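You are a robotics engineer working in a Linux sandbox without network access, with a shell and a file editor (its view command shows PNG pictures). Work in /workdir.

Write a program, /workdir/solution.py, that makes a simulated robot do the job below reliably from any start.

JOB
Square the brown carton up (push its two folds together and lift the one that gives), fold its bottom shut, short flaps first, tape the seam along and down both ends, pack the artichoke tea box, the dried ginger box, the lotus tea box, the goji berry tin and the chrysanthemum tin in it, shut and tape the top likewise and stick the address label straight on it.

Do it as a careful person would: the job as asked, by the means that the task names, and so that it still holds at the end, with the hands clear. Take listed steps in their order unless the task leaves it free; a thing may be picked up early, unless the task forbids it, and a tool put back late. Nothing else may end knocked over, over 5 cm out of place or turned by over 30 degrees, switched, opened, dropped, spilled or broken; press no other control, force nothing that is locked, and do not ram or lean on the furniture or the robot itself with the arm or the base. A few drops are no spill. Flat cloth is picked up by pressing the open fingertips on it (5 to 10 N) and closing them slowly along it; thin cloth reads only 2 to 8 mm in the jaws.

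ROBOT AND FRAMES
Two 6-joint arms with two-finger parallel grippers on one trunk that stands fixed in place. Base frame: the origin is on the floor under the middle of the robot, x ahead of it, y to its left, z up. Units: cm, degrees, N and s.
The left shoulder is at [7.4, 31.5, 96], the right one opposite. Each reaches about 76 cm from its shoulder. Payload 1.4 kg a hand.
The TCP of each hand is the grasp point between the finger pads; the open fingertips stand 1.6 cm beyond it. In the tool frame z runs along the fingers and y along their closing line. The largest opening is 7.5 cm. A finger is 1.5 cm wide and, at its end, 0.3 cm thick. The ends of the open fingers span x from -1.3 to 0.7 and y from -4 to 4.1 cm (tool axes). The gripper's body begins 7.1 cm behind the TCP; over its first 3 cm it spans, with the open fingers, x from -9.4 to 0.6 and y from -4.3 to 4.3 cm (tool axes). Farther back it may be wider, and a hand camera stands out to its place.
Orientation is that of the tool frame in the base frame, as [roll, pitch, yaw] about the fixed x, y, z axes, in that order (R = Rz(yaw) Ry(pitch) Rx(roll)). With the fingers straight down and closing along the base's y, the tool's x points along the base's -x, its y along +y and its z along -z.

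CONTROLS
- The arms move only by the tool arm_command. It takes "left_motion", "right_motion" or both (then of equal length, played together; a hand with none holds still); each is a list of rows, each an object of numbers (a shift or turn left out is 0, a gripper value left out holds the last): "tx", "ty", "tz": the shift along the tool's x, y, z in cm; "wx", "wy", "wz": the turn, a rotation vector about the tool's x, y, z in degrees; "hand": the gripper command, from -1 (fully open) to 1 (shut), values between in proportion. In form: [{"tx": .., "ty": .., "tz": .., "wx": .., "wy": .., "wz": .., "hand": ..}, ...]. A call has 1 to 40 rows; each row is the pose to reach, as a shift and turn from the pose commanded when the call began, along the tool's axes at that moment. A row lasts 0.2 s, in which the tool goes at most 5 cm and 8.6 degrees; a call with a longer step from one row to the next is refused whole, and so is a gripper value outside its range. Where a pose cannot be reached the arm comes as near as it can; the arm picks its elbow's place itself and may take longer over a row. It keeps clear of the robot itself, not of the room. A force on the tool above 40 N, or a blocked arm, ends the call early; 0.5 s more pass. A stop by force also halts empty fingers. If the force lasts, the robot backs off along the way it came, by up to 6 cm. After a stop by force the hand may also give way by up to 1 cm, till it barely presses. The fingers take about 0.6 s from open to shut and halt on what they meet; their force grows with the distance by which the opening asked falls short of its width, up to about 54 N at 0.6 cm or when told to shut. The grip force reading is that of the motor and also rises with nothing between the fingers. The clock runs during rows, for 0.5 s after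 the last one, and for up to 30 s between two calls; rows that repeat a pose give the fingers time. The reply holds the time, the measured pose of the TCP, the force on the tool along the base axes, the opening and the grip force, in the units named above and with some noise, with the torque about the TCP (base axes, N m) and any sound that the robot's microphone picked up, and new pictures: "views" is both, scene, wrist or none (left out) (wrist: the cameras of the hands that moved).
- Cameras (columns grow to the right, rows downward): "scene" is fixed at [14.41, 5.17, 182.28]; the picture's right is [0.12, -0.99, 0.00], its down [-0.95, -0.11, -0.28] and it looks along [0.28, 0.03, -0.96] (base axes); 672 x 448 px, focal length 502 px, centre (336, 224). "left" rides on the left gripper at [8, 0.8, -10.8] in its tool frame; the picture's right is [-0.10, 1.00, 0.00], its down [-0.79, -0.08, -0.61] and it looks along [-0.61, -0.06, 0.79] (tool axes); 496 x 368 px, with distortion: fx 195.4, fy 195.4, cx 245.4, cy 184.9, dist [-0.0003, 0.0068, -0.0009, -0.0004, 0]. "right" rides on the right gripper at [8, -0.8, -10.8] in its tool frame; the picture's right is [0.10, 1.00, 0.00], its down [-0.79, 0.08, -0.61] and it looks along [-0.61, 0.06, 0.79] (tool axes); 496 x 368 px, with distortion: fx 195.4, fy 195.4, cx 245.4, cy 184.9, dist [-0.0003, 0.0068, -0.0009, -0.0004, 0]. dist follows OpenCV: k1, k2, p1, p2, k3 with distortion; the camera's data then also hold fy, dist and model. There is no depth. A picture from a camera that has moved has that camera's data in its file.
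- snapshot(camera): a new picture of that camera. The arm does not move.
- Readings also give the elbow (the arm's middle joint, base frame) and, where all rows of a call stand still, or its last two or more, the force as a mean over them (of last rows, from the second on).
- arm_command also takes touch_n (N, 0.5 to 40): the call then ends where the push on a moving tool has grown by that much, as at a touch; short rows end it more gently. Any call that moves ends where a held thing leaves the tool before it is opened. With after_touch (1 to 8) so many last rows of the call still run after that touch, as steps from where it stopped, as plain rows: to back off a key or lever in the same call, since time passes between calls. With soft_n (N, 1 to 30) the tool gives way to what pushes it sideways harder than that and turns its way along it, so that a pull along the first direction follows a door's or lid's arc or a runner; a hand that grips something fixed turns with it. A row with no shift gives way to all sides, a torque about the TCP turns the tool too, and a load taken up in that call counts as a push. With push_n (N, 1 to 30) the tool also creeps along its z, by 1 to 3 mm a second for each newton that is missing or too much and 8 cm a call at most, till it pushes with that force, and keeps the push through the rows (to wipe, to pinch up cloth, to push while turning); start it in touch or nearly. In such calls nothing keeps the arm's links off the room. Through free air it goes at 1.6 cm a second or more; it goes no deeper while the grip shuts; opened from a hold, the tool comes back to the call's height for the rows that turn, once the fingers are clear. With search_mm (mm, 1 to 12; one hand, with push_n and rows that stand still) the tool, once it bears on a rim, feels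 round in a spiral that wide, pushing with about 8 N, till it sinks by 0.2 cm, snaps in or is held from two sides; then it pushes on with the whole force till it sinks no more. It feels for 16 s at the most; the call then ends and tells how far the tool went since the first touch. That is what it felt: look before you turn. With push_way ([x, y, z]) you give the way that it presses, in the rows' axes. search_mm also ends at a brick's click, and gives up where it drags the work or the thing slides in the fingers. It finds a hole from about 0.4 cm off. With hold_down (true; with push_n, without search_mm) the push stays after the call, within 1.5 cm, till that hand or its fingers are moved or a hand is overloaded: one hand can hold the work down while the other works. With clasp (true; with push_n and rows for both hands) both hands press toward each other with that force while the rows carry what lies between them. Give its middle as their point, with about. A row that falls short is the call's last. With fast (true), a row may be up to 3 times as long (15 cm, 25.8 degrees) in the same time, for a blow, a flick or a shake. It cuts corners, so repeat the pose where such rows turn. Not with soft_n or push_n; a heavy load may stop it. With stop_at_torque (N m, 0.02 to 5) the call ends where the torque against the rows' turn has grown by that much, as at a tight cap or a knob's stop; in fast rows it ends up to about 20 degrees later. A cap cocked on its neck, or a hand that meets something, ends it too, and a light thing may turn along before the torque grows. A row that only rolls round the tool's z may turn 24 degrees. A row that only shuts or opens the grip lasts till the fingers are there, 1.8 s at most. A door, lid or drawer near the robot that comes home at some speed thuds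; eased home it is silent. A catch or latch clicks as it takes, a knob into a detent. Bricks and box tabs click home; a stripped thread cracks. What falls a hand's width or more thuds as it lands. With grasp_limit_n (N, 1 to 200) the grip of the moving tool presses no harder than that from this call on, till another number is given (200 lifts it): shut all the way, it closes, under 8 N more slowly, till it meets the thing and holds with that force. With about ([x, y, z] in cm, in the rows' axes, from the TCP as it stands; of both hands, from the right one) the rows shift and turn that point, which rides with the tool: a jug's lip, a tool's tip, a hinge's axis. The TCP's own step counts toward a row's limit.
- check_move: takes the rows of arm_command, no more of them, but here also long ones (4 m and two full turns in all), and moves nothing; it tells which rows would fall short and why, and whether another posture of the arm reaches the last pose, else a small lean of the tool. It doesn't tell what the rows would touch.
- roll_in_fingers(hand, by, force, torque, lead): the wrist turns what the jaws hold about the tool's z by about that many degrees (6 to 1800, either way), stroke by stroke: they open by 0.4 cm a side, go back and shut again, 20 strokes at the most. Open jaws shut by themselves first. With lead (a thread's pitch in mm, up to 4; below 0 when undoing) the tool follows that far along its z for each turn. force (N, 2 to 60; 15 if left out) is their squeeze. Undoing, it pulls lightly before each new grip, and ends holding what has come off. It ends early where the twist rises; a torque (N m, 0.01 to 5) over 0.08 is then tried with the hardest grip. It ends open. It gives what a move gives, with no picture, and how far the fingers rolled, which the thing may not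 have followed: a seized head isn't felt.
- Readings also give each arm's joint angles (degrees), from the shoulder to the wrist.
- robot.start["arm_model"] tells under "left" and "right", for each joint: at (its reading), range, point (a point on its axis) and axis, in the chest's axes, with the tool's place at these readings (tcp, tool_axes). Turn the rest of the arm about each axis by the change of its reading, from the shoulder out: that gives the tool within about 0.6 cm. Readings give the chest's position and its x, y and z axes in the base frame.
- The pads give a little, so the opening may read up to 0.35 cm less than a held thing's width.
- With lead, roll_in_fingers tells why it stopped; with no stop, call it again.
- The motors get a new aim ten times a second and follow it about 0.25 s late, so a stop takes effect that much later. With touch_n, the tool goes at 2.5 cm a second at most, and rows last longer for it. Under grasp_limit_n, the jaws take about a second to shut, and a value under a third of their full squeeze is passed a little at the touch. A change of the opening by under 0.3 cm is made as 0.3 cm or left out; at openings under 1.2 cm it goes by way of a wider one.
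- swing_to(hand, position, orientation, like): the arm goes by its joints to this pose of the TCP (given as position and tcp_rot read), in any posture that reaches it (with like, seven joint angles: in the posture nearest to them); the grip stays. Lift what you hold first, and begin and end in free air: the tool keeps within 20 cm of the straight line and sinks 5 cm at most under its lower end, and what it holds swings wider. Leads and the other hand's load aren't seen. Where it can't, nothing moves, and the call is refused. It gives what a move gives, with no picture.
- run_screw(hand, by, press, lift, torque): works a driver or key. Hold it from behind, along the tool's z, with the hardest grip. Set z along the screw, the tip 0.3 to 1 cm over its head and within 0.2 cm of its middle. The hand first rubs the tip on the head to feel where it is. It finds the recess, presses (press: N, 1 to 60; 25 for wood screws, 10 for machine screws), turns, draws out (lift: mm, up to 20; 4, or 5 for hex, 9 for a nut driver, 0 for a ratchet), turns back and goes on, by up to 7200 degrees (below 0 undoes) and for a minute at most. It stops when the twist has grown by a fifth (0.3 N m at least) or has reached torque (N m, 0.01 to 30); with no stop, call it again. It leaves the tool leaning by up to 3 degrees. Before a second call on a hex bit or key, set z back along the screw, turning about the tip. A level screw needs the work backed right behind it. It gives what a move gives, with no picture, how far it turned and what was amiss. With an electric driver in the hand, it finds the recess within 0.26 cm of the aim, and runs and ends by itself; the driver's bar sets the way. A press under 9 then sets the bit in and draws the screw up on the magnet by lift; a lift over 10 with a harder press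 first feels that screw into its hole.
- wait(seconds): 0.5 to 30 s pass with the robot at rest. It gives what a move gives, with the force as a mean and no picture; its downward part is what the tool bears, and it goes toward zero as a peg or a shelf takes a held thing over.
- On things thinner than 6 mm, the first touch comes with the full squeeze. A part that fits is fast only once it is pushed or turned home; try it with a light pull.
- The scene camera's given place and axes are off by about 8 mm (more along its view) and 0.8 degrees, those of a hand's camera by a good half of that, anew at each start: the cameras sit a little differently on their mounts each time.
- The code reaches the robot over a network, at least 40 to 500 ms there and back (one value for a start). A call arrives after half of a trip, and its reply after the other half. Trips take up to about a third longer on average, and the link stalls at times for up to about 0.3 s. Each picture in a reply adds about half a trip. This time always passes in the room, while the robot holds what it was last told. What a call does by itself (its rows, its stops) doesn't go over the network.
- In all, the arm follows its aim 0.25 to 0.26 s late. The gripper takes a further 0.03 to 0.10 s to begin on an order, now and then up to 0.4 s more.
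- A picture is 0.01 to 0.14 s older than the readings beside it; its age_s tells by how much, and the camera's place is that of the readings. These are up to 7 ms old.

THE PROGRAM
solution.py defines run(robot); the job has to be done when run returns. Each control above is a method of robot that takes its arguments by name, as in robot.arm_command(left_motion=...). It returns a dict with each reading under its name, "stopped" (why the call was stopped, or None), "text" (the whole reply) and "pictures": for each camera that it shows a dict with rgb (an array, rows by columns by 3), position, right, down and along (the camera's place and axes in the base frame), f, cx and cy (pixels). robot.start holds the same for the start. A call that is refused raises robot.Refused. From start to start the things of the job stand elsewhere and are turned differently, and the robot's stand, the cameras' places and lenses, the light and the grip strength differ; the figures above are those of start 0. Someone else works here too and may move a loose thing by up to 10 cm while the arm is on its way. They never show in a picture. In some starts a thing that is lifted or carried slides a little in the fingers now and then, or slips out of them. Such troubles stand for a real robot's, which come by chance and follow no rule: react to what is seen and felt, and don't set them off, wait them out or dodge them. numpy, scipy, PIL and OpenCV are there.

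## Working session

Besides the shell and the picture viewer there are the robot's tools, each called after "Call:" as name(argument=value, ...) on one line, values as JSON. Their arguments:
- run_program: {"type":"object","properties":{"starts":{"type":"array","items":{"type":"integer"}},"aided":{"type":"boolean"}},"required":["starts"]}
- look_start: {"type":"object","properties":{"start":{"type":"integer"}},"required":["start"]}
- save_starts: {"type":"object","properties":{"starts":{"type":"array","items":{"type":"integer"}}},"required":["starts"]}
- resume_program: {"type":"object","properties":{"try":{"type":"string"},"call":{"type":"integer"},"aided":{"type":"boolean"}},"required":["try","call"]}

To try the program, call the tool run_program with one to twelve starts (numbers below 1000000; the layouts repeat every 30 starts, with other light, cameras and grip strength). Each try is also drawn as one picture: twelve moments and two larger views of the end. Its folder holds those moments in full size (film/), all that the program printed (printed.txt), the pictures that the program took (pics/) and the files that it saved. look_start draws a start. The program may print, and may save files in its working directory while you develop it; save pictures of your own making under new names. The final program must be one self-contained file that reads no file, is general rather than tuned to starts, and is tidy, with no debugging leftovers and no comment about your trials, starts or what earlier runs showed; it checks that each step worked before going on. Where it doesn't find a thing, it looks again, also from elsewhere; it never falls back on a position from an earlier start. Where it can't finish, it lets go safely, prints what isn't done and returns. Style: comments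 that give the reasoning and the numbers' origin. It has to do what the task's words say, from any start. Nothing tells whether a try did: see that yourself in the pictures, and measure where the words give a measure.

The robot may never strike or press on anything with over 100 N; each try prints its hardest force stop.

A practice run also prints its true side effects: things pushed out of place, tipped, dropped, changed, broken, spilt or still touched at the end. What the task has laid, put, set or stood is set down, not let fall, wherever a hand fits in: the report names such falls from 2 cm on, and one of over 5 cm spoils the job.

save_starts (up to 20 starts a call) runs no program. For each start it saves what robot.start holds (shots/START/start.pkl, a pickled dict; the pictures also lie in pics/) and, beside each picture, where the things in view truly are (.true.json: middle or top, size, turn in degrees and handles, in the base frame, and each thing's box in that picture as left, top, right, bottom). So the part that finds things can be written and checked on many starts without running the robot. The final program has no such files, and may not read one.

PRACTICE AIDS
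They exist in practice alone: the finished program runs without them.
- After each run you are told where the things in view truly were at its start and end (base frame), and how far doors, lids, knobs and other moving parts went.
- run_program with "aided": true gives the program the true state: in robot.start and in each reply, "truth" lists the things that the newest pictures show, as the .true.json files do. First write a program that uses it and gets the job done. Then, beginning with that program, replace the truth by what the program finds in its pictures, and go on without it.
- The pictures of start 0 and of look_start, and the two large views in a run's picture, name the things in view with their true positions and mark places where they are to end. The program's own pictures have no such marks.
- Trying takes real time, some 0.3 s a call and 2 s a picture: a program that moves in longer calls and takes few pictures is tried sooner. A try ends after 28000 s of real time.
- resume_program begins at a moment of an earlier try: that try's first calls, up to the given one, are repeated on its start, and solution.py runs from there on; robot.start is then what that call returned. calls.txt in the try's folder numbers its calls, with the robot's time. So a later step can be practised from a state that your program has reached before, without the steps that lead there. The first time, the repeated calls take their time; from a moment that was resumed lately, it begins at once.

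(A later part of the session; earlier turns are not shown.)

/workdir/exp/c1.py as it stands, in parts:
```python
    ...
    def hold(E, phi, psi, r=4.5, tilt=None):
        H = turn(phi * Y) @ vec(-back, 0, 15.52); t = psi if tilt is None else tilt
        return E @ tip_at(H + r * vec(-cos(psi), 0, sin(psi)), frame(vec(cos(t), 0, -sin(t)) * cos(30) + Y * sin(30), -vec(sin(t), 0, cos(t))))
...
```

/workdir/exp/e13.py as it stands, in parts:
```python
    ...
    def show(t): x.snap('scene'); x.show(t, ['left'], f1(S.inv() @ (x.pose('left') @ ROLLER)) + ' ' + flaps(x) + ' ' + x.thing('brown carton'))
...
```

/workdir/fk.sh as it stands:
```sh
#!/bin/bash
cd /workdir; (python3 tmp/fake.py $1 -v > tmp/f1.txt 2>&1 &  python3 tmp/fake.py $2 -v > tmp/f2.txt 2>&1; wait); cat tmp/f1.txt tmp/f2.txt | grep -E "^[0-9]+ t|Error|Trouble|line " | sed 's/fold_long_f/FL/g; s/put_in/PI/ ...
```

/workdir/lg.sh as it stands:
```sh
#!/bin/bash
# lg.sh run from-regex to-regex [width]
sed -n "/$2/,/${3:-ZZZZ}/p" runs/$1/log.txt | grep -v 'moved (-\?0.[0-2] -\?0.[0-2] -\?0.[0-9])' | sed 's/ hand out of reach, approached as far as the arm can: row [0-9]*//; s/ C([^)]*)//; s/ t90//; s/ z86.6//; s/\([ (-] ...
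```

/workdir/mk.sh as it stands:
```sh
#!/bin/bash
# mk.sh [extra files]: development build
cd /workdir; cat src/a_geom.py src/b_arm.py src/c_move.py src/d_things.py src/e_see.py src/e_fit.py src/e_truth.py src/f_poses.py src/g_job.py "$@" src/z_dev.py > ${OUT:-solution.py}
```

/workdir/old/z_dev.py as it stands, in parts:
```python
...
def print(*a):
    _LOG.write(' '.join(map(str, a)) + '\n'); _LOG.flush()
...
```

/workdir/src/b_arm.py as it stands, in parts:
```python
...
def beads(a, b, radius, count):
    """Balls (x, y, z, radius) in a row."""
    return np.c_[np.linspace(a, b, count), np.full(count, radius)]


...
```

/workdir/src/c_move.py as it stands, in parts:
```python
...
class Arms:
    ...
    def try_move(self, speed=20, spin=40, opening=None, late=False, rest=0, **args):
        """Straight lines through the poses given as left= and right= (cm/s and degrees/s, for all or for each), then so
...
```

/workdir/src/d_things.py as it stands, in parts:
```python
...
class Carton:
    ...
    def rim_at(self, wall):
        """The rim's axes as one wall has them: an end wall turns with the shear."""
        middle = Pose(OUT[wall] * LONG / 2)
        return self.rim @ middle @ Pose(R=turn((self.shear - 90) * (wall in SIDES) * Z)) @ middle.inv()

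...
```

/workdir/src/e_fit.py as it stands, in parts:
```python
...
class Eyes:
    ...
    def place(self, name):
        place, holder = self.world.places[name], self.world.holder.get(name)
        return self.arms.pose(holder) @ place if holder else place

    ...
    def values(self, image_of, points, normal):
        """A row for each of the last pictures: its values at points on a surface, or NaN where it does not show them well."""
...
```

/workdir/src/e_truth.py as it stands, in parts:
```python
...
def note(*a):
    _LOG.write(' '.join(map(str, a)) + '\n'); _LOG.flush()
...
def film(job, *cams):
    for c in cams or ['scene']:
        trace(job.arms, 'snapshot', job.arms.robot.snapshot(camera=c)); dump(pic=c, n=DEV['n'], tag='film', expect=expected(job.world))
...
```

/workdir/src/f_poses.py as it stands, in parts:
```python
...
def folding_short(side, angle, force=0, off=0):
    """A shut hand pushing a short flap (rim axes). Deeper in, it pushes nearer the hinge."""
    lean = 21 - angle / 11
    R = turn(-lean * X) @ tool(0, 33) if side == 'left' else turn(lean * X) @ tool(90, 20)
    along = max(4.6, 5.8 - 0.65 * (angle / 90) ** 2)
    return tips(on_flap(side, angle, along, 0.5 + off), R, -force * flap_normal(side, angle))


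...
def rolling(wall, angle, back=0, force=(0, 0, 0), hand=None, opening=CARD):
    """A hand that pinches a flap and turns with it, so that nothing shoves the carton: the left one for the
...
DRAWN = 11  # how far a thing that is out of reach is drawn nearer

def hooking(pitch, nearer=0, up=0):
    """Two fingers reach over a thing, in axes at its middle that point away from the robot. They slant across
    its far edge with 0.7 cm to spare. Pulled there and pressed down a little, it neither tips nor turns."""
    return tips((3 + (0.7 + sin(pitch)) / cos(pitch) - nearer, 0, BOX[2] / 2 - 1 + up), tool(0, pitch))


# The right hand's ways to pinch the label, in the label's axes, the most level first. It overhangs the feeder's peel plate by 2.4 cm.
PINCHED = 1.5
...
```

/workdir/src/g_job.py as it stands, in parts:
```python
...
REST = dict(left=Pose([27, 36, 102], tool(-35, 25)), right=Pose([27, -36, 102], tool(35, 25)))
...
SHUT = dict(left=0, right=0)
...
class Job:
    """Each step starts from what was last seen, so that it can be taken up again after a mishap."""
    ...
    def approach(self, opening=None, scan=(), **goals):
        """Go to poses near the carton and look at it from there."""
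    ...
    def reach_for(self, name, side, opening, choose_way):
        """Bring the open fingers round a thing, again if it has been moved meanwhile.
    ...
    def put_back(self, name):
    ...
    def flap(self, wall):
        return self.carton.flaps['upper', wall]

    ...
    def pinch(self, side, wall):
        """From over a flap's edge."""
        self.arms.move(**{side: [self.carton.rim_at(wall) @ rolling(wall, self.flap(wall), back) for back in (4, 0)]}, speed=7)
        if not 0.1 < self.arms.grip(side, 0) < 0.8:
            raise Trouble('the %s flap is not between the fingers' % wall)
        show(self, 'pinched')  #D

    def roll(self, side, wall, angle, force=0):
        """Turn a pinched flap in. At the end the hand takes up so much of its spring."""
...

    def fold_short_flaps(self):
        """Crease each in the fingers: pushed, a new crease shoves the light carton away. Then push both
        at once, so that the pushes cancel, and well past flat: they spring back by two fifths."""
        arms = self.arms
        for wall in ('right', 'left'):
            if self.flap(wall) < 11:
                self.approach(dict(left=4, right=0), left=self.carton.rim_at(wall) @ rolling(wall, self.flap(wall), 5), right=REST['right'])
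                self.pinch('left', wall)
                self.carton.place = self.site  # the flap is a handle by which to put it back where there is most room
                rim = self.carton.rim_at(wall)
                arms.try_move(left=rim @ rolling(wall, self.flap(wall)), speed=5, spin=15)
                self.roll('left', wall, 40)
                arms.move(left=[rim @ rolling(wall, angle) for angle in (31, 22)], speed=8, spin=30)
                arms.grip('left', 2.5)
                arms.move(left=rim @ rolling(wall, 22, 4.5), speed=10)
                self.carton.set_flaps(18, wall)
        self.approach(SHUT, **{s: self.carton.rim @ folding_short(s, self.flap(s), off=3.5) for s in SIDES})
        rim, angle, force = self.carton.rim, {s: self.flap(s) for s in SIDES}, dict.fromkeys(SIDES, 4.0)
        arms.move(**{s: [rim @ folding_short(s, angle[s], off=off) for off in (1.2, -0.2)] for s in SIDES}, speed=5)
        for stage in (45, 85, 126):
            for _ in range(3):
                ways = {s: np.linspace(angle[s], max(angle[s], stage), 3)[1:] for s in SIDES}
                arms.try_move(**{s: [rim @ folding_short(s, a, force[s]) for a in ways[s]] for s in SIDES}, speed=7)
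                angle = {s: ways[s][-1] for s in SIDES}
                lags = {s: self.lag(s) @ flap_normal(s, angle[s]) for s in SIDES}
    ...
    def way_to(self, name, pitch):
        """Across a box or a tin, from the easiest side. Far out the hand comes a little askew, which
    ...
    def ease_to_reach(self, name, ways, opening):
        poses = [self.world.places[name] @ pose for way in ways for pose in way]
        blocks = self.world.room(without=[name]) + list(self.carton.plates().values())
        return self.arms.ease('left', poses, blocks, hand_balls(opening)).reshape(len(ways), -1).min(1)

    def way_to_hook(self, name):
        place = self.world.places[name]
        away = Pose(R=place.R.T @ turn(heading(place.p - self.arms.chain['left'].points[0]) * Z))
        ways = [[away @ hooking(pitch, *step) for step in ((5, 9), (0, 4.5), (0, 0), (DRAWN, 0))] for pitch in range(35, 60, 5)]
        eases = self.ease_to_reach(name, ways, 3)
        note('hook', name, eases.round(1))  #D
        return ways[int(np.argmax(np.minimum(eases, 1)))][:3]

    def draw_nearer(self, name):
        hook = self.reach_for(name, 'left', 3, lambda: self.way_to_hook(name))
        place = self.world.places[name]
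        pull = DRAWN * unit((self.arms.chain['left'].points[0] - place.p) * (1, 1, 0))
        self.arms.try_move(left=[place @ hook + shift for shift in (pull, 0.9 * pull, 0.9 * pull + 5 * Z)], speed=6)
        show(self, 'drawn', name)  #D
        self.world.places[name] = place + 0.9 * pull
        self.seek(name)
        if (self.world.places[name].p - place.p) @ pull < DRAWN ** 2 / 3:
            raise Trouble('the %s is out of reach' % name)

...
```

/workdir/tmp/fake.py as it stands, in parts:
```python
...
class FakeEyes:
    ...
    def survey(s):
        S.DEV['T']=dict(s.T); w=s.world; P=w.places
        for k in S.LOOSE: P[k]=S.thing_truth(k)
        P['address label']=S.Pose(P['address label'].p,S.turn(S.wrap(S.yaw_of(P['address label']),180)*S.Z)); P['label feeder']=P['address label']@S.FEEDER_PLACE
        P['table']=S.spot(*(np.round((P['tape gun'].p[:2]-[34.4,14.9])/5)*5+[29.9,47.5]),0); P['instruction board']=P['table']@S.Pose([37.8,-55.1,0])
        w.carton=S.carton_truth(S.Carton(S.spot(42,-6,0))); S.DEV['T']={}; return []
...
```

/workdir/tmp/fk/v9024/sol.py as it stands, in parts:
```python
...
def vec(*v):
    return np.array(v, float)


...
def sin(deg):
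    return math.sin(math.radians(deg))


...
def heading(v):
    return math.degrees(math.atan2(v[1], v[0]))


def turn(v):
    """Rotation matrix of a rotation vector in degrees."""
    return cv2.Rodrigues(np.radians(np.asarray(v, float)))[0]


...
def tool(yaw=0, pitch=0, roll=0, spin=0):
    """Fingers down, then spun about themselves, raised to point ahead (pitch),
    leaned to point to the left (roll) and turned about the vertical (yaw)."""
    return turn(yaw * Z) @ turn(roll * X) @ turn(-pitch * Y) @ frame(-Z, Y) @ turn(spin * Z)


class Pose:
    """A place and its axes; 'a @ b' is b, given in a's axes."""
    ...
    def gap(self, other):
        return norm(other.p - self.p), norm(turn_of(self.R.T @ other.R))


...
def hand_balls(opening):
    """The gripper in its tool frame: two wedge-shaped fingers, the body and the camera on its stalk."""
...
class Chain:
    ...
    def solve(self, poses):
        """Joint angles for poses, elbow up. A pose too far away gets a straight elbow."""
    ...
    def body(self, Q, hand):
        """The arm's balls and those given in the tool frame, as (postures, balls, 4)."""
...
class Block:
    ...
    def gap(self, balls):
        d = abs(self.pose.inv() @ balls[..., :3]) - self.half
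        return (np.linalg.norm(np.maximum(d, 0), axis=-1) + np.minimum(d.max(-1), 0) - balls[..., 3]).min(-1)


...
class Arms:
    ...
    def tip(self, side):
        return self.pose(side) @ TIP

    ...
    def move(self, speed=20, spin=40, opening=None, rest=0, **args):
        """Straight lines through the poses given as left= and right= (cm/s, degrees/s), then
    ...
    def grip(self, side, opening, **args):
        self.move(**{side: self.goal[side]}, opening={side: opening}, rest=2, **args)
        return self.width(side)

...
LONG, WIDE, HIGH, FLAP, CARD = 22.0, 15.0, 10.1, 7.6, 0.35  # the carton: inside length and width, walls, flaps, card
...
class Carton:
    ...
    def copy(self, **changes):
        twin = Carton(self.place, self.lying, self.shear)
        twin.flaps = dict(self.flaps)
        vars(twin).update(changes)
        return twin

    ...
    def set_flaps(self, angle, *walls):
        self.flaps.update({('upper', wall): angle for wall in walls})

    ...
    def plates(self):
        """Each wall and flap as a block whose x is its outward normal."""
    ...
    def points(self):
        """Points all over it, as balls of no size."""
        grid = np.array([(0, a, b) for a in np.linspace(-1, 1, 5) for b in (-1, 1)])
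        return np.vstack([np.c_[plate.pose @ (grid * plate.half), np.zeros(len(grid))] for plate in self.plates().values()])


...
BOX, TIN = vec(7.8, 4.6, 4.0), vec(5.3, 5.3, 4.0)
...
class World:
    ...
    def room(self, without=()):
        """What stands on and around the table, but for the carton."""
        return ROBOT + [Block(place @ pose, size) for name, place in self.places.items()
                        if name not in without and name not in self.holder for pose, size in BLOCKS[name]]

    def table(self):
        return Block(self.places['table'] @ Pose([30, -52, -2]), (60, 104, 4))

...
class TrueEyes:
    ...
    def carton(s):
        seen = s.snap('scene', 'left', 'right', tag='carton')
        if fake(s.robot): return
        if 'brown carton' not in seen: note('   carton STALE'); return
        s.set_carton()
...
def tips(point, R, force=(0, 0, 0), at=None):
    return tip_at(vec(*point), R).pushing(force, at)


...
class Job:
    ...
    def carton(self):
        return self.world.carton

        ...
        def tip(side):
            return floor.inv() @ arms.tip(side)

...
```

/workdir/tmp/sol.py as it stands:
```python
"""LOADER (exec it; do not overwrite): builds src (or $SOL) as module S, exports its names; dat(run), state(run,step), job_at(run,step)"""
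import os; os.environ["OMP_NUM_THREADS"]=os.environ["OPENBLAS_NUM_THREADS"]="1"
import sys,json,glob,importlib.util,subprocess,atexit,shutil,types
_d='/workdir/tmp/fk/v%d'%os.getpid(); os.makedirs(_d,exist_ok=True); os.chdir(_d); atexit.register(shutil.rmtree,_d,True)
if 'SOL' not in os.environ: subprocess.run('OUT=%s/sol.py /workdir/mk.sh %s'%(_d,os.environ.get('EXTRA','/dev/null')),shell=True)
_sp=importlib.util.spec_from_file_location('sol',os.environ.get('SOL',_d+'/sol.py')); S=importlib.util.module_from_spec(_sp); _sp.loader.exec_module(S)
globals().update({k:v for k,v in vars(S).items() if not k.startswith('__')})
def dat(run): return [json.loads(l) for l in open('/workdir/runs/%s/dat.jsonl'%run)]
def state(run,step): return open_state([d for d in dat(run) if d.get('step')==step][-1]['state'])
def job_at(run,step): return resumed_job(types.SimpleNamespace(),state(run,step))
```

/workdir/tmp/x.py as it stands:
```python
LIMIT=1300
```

```bash
cd /workdir && paste tmp/tw62.txt tmp/tw73.txt tmp/tw64.txt | sed 's/yaw //g; s/hand //g' | awk -F'\t' '{printf "%-34s|%-34s|%s\n",$1,$2,$3}'; cat > tmp/t1.py <<'E'
exec(open('/workdir/tmp/sol.py').read())
job=job_at('035_start78',11)
name='artichoke tea box'; place=job.world.places[name]; ch=job.arms.chain['left']
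print(ch.points[:2],ch.upper,ch.fore,ch.stub)
away = Pose(place.p, turn(heading(place.p - ch.points[0]) * Z))
blocks=job.world.room(without=[name])+list(job.carton.plates().values())+[job.world.table()]
for spin in (0,90,-90):
 for pitch in range(30,85,10):
    for tag,f in (('hook',lambda n,u: hooking(pitch,n,u)),('top',lambda n,u: tips((1.3-n,0,2.2+u),tool(0,pitch,0,spin)))):
        if tag=='hook' and spin: continue
        poses=[away@f(*s) for s in ((5,9),(0,4.5),(0,0),(11,0))]
        Q=ch.solve(poses); b=ch.body(Q,hand_balls(3 if tag=='hook' else 0))[:,4:]
        print(spin,pitch,tag,'elbow',Q[:,2].round(),'j4',Q[:,3].round(),'gap',np.min([k.gap(b) for k in blocks],0).round(1))
E
python3 tmp/t1.py
```

```text
seen 89.4 -125.0 56.8             |seen 90.2 -119.0 60.1             |seen 90.9 -119.0 61.0
pinched 89.1 -125.0 56.0          |pinched 90.3 -119.0 61.3          |pinched 90.6 -119.0 61.3
site 87.4 -124.0 55.5             |site 88.7 -118.0 60.0             |site 89.1 -118.0 60.5
rolled 86.5 -124.0 54.4           |rolled 88.2 -118.0 59.6           |rolled 89.3 -118.0 60.7
back 86.5 -123.0 54.9             |back 88.1 -118.0 59.8             |back 88.7 -118.0 60.0
open 86.5 -123.0 54.9             |open 88.1 -118.0 59.6             |open 88.7 -118.0 60.0
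off 86.5 -123.0 55.5              |off 88.1 -118.0 60.2              |off 88.7 -118.0 60.3
seen 86.5 -123.0 55.0             |seen 88.1 -118.0 60.0             |seen 88.7 -118.0 59.4
pinched 86.4 -123.0 54.7          |pinched 88.0 -118.0 60.4          |pinched 88.7 -118.0 60.1
site 86.0 -125.0 52.9             |site 87.9 -120.0 57.6             |site 88.3 -119.0 58.9
rolled 84.3 -125.0 51.5           |rolled 87.2 -120.0 56.9           |rolled 87.9 -119.0 58.7
back 84.4 -125.0 51.5             |back 87.4 -120.0 57.3             |back 87.3 -119.0 58.3
twist 3 86.1 -124.0 54.3          |twist 3 88.0 -118.0 59.5          |twist 3 87.7 -117.0 60.8
twist 6 88.4 -123.0 57.5          |twist 6 89.0 -116.0 63.1          |twist 6 89.8 -116.0 63.6
twist 10 90.0 -120.0 61.3         |twist 10 89.5 -112.0 66.8         |twist 10 91.1 -113.0 68.3
twist 6 86.9 -121.0 58.3          |twist 6 87.8 -114.0 63.7          |twist 6 88.4 -113.0 64.9
twist 3 85.5 -122.0 55.1          |twist 3 86.7 -116.0 60.5          |twist 3 86.8 -115.0 61.7
twist 0 85.1 -125.0 52.0          |twist 0 86.3 -119.0 57.4          |twist 0 86.6 -118.0 58.6
twist -4 85.0 -129.0 48.0         |twist -4 84.3 -120.0 53.7         |twist -4 86.4 -122.0 54.3
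twist -8 84.9 -133.0 44.0         |twist -8 83.2 -123.0 49.8         |twist -8 86.2 -125.0 50.8
twist -4 84.9 -129.0 47.9         |twist -4 84.2 -121.0 53.0         |twist -4 86.8 -123.0 53.9
twist 0 85.2 -126.0 51.4          |twist 0 86.3 -119.0 56.8          |twist 0 89.1 -121.0 57.9
twist 4 89.0 -125.0 55.7          |twist 4 87.9 -117.0 61.0          |twist 4 90.7 -119.0 61.9
twist 0 86.1 -125.0 52.5          |twist 0 86.1 -118.0 57.9          |twist 0 88.0 -119.0 58.5
shift 1 87.2 -127.0 52.5          |shift 1 87.8 -120.0 57.9          |shift 1 89.5 -121.0 58.5
shift 2 89.4 -129.0 52.4          |shift 2 90.1 -122.0 57.7          |shift 2 91.7 -123.0 58.4
shift 3 91.3 -131.0 52.3          |shift 3 92.4 -125.0 57.6          |shift 3 93.9 -125.0 58.5
shift 2 91.2 -131.0 52.3          |shift 2 91.5 -124.0 57.9          |shift 2 93.8 -125.0 58.7
shift 1 89.3 -129.0 52.7          |shift 1 89.7 -122.0 57.8          |shift 1 92.4 -124.0 58.9
shift 0 87.7 -128.0 52.7          |shift 0 86.8 -119.0 57.7          |shift 0 89.8 -121.0 58.8
shift -1 86.0 -126.0 52.9         |shift -1 84.6 -117.0 57.7         |shift -1 88.3 -120.0 58.9
shift -2 83.6 -124.0 52.8         |shift -2 82.2 -114.0 57.7         |shift -2 85.7 -117.0 59.0
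shift -1 83.1 -123.0 52.3         |shift -1 83.1 -115.0 57.6         |shift -1 85.3 -117.0 58.7
shift 0 83.5 -123.0 52.1          |shift 0 85.4 -117.0 57.7          |shift 0 86.5 -118.0 58.4
shift 1 86.1 -126.0 51.8          |shift 1 87.6 -120.0 57.6          |shift 1 88.6 -120.0 58.6
shift 2 88.1 -128.0 51.9          |shift 2 89.9 -122.0 57.7          |shift 2 91.0 -122.0 58.6
open 88.1 -128.0 52.0             |open 89.9 -122.0 57.7             |open 91.0 -122.0 58.4
off 87.3 -127.0 51.7              |off 89.9 -122.0 57.1              |off 91.0 -122.0 58.0
folded 87.4 -127.0 54.0           |folded 89.9 -122.0 57.9           |folded 90.3 -122.0 57.3
[[ 6.         29.99       91.9       ]
 [ 7.99529002 29.98578923 95.99      ]] 26.397763162813625 25.22486669935049 7.3278888073738
0 30 hook elbow [14. 14. 14. 57.] j4 [62. 57. 52. 31.] gap [10.7  6.5  2.8  2.8]
0 30 top elbow [14. 14. 14. 72.] j4 [64. 58. 54. 26.] gap [12.2  7.8  4.2  4. ]
0 40 hook elbow [20. 14. 14. 77.] j4 [48. 45. 41. 10.] gap [7.9 4.3 3.3 0.4]
0 40 top elbow [53. 14. 14. 90.] j4 [33. 47. 42.  5.] gap [10.7  5.2  3.8  1.6]
0 50 hook elbow [58. 14. 14. 90.] j4 [ 17.  33.  28. -10.] gap [ 7.5  1.3 -0.1 -1.5]
0 50 top elbow [ 76.  56.  59. 103.] j4 [ 10.  14.   7. -15.] gap [ 8.2  4.8  2.8 -0.8]
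0 60 hook elbow [73. 48. 48. 98.] j4 [ -4.   2.  -3. -29.] gap [ 5.6  1.  -0.9 -1.5]
0 60 top elbow [ 91.  74.  75. 113.] j4 [-11.  -9. -16. -35.] gap [ 5.4  3.4  2.1 -1.5]
0 70 hook elbow [ 79.  55.  53. 100.] j4 [-22. -16. -20. -46.] gap [ 5.2  0.  -2.5 -1.9]
0 70 top elbow [102.  85.  85. 120.] j4 [-31. -30. -36. -56.] gap [ 2.5  3.  -0.7 -1.5]
0 80 hook elbow [66. 19. 14. 87.] j4 [-31. -12. -14. -54.] gap [ 0.8 -4.1 -4.1 -3.9]
0 80 top elbow [109.  92.  89. 123.] j4 [-51. -49. -54. -76.] gap [ 0.   1.1 -3.4 -3.4]
90 30 top elbow [51. 14. 14. 88.] j4 [44. 57. 52. 15.] gap [8.8 5.6 4.4 3.8]
90 40 top elbow [ 74.  53.  56. 101.] j4 [21. 25. 18. -5.] gap [9.6 4.8 4.  2.2]
90 50 top elbow [ 89.  72.  73. 111.] j4 [ -0.   2.  -4. -25.] gap [10.5  4.9  4.1  0.5]
90 60 top elbow [100.  83.  82. 118.] j4 [-21. -19. -25. -45.] gap [ 9.6  4.9  4.1 -1.2]
90 70 top elbow [107.  90.  87. 121.] j4 [-40. -38. -43. -64.] gap [ 8.1  4.9  2.8 -1.9]
90 80 top elbow [110.  92.  87. 120.] j4 [-59. -55. -59. -82.] gap [ 6.9  4.  -0.3 -2. ]
-90 30 top elbow [51. 14. 14. 88.] j4 [44. 57. 52. 15.] gap [9.  5.6 4.4 4.6]
-90 40 top elbow [ 74.  53.  56. 101.] j4 [21. 25. 18. -5.] gap [9.1 4.8 4.1 3.4]
-90 50 top elbow [ 89.  72.  73. 111.] j4 [ -0.   2.  -4. -25.] gap [9.1 4.9 4.1 1.7]
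-90 60 top elbow [100.  83.  82. 118.] j4 [-21. -19. -25. -45.] gap [9.4 4.9 4.2 0.2]
-90 70 top elbow [107.  90.  87. 121.] j4 [-40. -38. -43. -64.] gap [ 8.6  4.9  2.7 -0.3]
-90 80 top elbow [110.  92.  87. 120.] j4 [-59. -55. -59. -82.] gap [ 7.2  4.8  1.  -0.7]
```

```bash
cd /workdir && python3 - <<'E'
p='src/g_job.py'; s=open(p).read()
old=s[s.index("    def fold_short_flaps(self):"):s.index("        self.approach(SHUT, **{s: self.carton.rim @ folding_short(s, self.flap(s), off=3.5)")]
new='''    def over_short(self, wall):
        self.approach(dict(left=4, right=0), left=self.carton.rim_at(wall) @ rolling(wall, self.flap(wall), 5), right=REST['right'])

    def let_short_go(self, wall, rim, angle):
        self.arms.grip('left', 2.5)
        self.arms.move(left=rim @ rolling(wall, angle, 4.5), speed=10)

    def crease(self, wall):
        self.over_short(wall)
        self.pinch('left', wall)
        self.carton.place = self.site  # the flap is a handle by which to put it back where there is most room
        rim = self.carton.rim_at(wall)
        self.arms.try_move(left=rim @ rolling(wall, self.flap(wall)), speed=5, spin=15)
        self.roll('left', wall, 40)
        self.arms.move(left=[rim @ rolling(wall, angle) for angle in (31, 22)], speed=8, spin=30)
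        self.let_short_go(wall, rim, 22)
        self.carton.set_flaps(18, wall)

    def true_up(self):
        """Open at both ends, the carton keeps any shear that it gets, and at 4 degrees the short flaps
        catch on the long ones. Its left end is moved across, which turns the long walls about the right end."""
        for _ in range(3):
            self.over_short('left')
            askew, angle = 90 - self.carton.shear, self.flap('left')
            if abs(askew) < 1.5:
                return
            self.pinch('left', 'left')
            across = (LONG * sin(askew) + 0.5 * np.sign(askew)) * X  # the flap and the arm give by 0.5 cm first
            rim = self.carton.rim_at('left') @ Pose(across)
            self.arms.try_move(left=rim @ rolling('left', angle), speed=4)
            self.let_short_go('left', rim, angle)
            self.world.carton = self.carton.copy(place=self.carton.place @ Pose(LONG * sin(askew) / 2 * X, turn(-askew * Z)), shear=90)

    def fold_short_flaps(self):
        """Crease each in the fingers: pushed, a new crease shoves the light carton away. Then push both
        at once, so that the pushes cancel, and well past flat: they spring back by two fifths."""
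        arms = self.arms
        for wall in ('right', 'left'):
            if self.flap(wall) < 11:
                self.crease(wall)
        if not self.carton.shut and self.flap('left') < 42:
            self.true_up()
'''
s=s.replace(old,new)
s=s.replace('''        ways = [[away @ hooking(pitch, *step) for step in ((5, 9), (0, 4.5), (0, 0), (DRAWN, 0))] for pitch in range(35, 60, 5)]
        eases = self.ease_to_reach(name, ways, 3)''','''        ways = [[away @ hooking(pitch, spin, *step) for step in ((5, 8), (0, 3.5), (0, 0), (DRAWN, 0))] for pitch in (45, 50, 55, 60) for spin in (90, -90)]
        eases = self.ease_to_reach(name, ways, 0)''').replace("self.reach_for(name, 'left', 3, lambda: self.way_to_hook(name))","self.reach_for(name, 'left', 0, lambda: self.way_to_hook(name))")
open(p,'w').write(s)
p='src/f_poses.py'; s=open(p).read()
old=s[s.index("def hooking("):s.index("# The right hand's ways to pinch the label")]
s=s.replace(old,'''def hooking(pitch, spin, nearer=0, up=0):
    """The shut fingers slant across a thing's far edge, in axes at its middle that point away from
    the robot. Pulled by that edge it is also pressed down a little, so that it does not tip."""
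    return tips((BOX[1] / 2 + 2 - nearer, 0, BOX[2] / 2 - 1 + up), tool(0, pitch, 0, spin))


''')
open(p,'w').write(s)
E
cat > tmp/t1.py <<'E'
exec(open('/workdir/tmp/sol.py').read())
job=job_at('035_start78',11)
name='artichoke tea box'
S.note=print
for d in ((0,0),(3,0),(0,8),(-3,-12)):
    p=job.world.places[name]; job.world.places[name]=p+vec(*d,0); job.way_to_hook(name); job.world.places[name]=p
E
python3 tmp/t1.py; ls runs/036_start78 runs/035_start60 | head -20; ls tmp/fk | head -3; cat tmp/both.sh
```

```text
hook artichoke tea box [1.1 1.1 1.1 1.1 1.1 1.1 1.1 1.2]
hook artichoke tea box [-1.3 -1.3 -1.9 -1.9 -1.9 -1.9 -1.9 -1.8]
hook artichoke tea box [1.  0.9 1.1 1.  1.2 1.2 1.2 1.3]
hook artichoke tea box [ 0.8 -0.2  0.3 -0.5 -0.6 -0.8 -1.5 -1.5]
runs/035_start60:
calls.txt
dat.jsonl
film.png
log.txt
printed.txt
solution.py

runs/036_start78:
calls.txt
dat.jsonl
film.png
log.txt
printed.txt
solution.py
10031
10032
10060
#!/bin/bash
cd /workdir; f=$1; shift; (python3 tmp/$f 0 "$@" > tmp/c0.txt 2>&1 & python3 tmp/$f 1 "$@" > tmp/c1.txt 2>&1; wait); cat tmp/c0.txt tmp/c1.txt | grep -v "^replay" | cut -c1-150 | head -${N:-60}
```

```bash
cd /workdir && ./lg.sh 035_start78 '== 4' '== 5' 170 | head -60
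```

```text
== 4 taping the bottom: call 138, clock 274, cpu 46.2
141  see tape g q0.97/183  (40.2 14.7 76.9 -90.7) D(-.8 .2 .0 .7)
142 round |l(-.1 .2 .2) w5.02 |r(-.1 .1 .4) w3.20 D(-.5 .1 1.4)  tape gun
144  see tape g q0.86/175 0/3 (40.2 14.7 76.9 -90.7) D(-.8 .2 .0 .7)
   >> 147 stopped in row 6 (left hand): the held thing left the tool; the commanded pose is now the measured one
TROUBLE an arm was held up
TROUBLE the tape gun has slipped out
157  see carton q0.75/310 1/3 (45.8 -4.2 -43.7) sh88 f[52,90,52,90] D(-.6 -.2 -.3) fbf=53 bbf=53
161  see carton q0.73/294  (45.8 -4.3 -43.8) sh88 f[52,90,53,90] D(-.7 -.2 -.2) fbf=53 bbf=53
162 near90 |l(-.4 -.6 .0) |r(-.4 .0 .1) w3.20 D(-.1 -.1 .8) bbf=52 6.5
168  see carton q0.80/354 0/4 (46.2 -4.5 -43.1) sh88 f[90,90,50,90] D(-.6 -.1 .1) bbf=51
169 far90 |l(.1 -.1 .5) |r(-.1 0 .1) w3.20 D(-.8 -.1 .1)  6.5
173  see carton q0.88/295 2/4 (46.1 -4.5 -43.3) sh88 f[90,90,88,90] D(-.7 -.1 .3) 
176  see tape g q0.96/190  (37.7 16.0 76.9 -92.8) D(-.8 .2 .0 .8)
177 round |l(0 .2 .2) w5.05 |r(.2 .2 .4) w3.20 D(-.7 -.1 .3)  tape gun
179  see tape g q0.88/179  (37.7 16.0 76.9 -92.9) D(-.8 .2 .0 .9)
186  see carton q0.85/192  (46.2 -4.5 -44.0) sh88 f[90,90,90,90] D(-.8 -.1 1.0) 
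186  see tape g q0.67/70  slid(.2 0 .1 0 -.1 -.1)
   >> 187  heard: rip
   >> 188  heard: rip, rip, snap
192  see carton q0.85/191 0/4 (46.2 -4.3 -43.2) sh88 f[90,90,90,90] D(-.6 -.2 .2) 
196  see carton q0.81/202  (46.1 -4.6 -43.7) sh88 f[90,90,90,90] D(-.7 .0 .7) 
196  see tape g q0.62/68  slid(.1 .0 .3 .0 -.4 -.1)
   >> 198  heard: rip, rip, rip
199 ran right |l(.1 -.1 .1) |r(.1 0 .1) D(-.7 .0 .7)  (.1 -10.0 1.6)
   >> 201  heard: rip, rip, rip, rip
201 ran top |l(.0 .2 .2) |r(.1 .1 .2) D(-.7 .0 .7)  (.3 8.7 1.3)
   >> 203  heard: rip, rip
   >> 204  left (row 7: the arm can't take that pose from this posture; short by 1.5 cm and 5.0 degrees) heard: snap
204 ran left |l(.0 .0 .0) |r(.1 .0 .2) D(-.9 -.3 1.7)  (-13.8 11.7 6.0)
   >> 205  left (row 1: the arm can't take that pose from this posture; short by 1.6 cm and .0 degrees)
TROUBLE the roller has left its way
215  see tape g q0.96/187  (40.3 14.3 76.9 -89.7) D(-.8 .3 .0 .7)
220  see carton q0.74/266  (44.5 -5.6 -36.0) sh88 f[90,90,90,90] D(-.7 -.2 1.0) 
224  see carton q0.78/331 0/4 (44.4 -5.7 -35.8) sh88 f[90,90,90,90] D(-.7 -.1 .8) 
  tail right 899888889992111
228  see carton q0.72/316 1/4 (44.4 -5.7 -35.8) sh88 f[90,90,90,90] D(-.7 -.1 .8) 
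  tail left 876666776775000
tape 7777777767777877777777 777666 888888
== 5 laying it on its side: call 229, clock 494, cpu 88.7
```

```bash
cd /workdir && for s in 60 64 65 66 69 71 73 76 81 85; do echo "$s $(grep -E '^  tail|^tape ' runs/035_start$s/log.txt | sed 's/  tail //' | tr '\n' '|')"; done; cat tmp/gt.py | head -20
```

```text
60 right 788778778873000|left 655555555553000|tape 6777777777776777777777 555555 898777|right 988878777788888|left 988878888777888|tape 7777777777777777777777 888888 887887|
64 right ?77877888773000|left 877777788883000|tape 6666666677766666666677 877777 989767|right 888888777787888|left 987878778787787|tape 5666666677696666666776 788787 888887|
65 right 887777766773000|left 877777778785000|tape 6666655667656665555666 777667 988877|right 988887888889899|left 977777777777778|tape 6667666776655676666666 777777 888888|
66 right 888888888785000|left 767777766661000|tape 7877777776677777677777 776676 898888|right 888999888889899|left 766666665455776|tape 7777777777777778777788 655666 888998|
69 right 999999999993000|left 766656666772000|tape 7777777777777777777677 666665 998889|right 877677777778988|left 989887888888888|tape 7777777777777777777777 888888 777667|
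71 right ?88888777760000|left 655555455553000|tape 6766666677766666666677 555555 887?87|right 988777777777778|left 988878877777888|tape 6777777787766667777777 788888 887877|
73 right 776888888881000|left 888889898884000|tape 7788777777678877767767 899888 999756|right 998878777777767|left 988889898888878|tape 7777777777777777777777 899988 888887|
76 right 999888886771000|left 555445444442000|tape 7776666677777776666677 545554 798988|right 988887777787888|left 876776766776887|tape 7777777777677777777776 877676 888877|
81 right 788777777770000|left 988989898885000|tape 6766766766666666666766 999888 788887|right 888888777777878|left 888889988777767|tape 6667677777666676777776 888888 887888|
85 right 898888888772000|left 766666666771000|tape 7787777787777777777777 677666 987888|right 999999999999999|left 988877787777879|tape 8787877777787778877877 887888 999999|
import json,glob,re,sys,numpy as np
for d in sorted(glob.glob('/workdir/runs/%s_start*'%sys.argv[1])):
    D={x['n']:x for x in map(json.loads,open(d+'/dat.jsonl')) if 'r' in x}; o=[]
    for l in open(d+'/log.txt'):
        m=re.search(r'slid\((.*)\)',l)
        if m: s=m[1].split()[4]
        m=re.match(r'(\d+) ran (right|top)',l)
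        if m:
            T={t['name']:t for t in D[int(m[1])]['r'].get('truth',[])}; g,c=T.get('red tape gun'),T.get('brown carton')
            if not g or not c: o.append('?'); continue
            second=c['centre'][2]<82; yaw=np.radians((c['yaw']+90+90)%180-90); ex=np.array([np.cos(yaw),np.sin(yaw)])
            x=(np.array(g['centre'][:2])-c['centre'][:2])@ex+(7.675 if second else -7.675)*-1*-1
            o.append(('[%s] '%s)*(m[2]=='right')+'x%.1f t%.0f'%(x,g['tilt']))
    print(d.split('start')[1],' '.join(o))
```

```bash
cd /workdir && cat > tmp/e1.py <<'E'
LIMIT=400
_old=Job.steps
def _steps(self):
    def pick():
        self.survey()
        if self.world.places['table'].p[0] > 33:
          try:
            for name, at in (('lotus tea box', (-3, -2)), ('dried ginger box', (-3, -12))):
                grip = self.reach_for(name, 'left', 7.2, lambda: self.way_to(name, 35))
                self.arms.grip('left', 0, grasp_limit_n=12); show(self, 'grip', name)
                self.hold(name, 'left', grip, beads(*np.outer((-1, 1), X) * 1.6, 2.9, 2))
                self.arms.try_move(left=self.arms.goal['left'] + 7 * Z, speed=10)
                self.homes[name] = Pose(self.carton.place @ vec(*at, 2.8), self.homes[name].R)
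                self.put_back(name)
            name = 'artichoke tea box'
            grip = self.reach_for(name, 'left', 7.2, lambda: self.way_to(name, 35))
            self.arms.grip('left', 0, grasp_limit_n=12); show(self, 'grip', name); film(self)
            self.arms.try_move(left=self.arms.goal['left'] + 7 * Z, speed=10); show(self, 'up', name)
          except Trouble as t: note('TROUBLE', t)
          raise RuntimeError('done')
    return [('a', pick)] + _old(self)[1:3] + [('d', self.fold_short_flaps)]
Job.steps = _steps
E
./mk.sh tmp/x.py && timeout 500 ./fk.sh 2:3 18:19 300; ./mk.sh tmp/e1.py
```

```text
2 t736 E 2.8 1.7 1.0 1.0 1.9 1.0 1.0 G 0.9 0.4 2.4 1.5 3.3 4.4 drag_into_p:r.11x8x0=0.5 run_gun:arms=1.2 brace:arms=1.2 reach_for:l.11x11x6=0.4 PI:l.11x11x6=0.4 stick_label:arms=2.2
18 t770 E 2.4 2.9 1.0 1.0 2.5 1.0 1.0 G 0.5 1.6 1.0 1.4 -1.2 1.9 4.0 run_gun:arms=1.2 brace:arms=1.2 reach_for:l.11x11x6=0.0 approachT:l.j4=3.7 draw_nearer:l.8x5x4=-1.5 PI:l.5x5x4=-0.4 stick_label:arms=2.3
```

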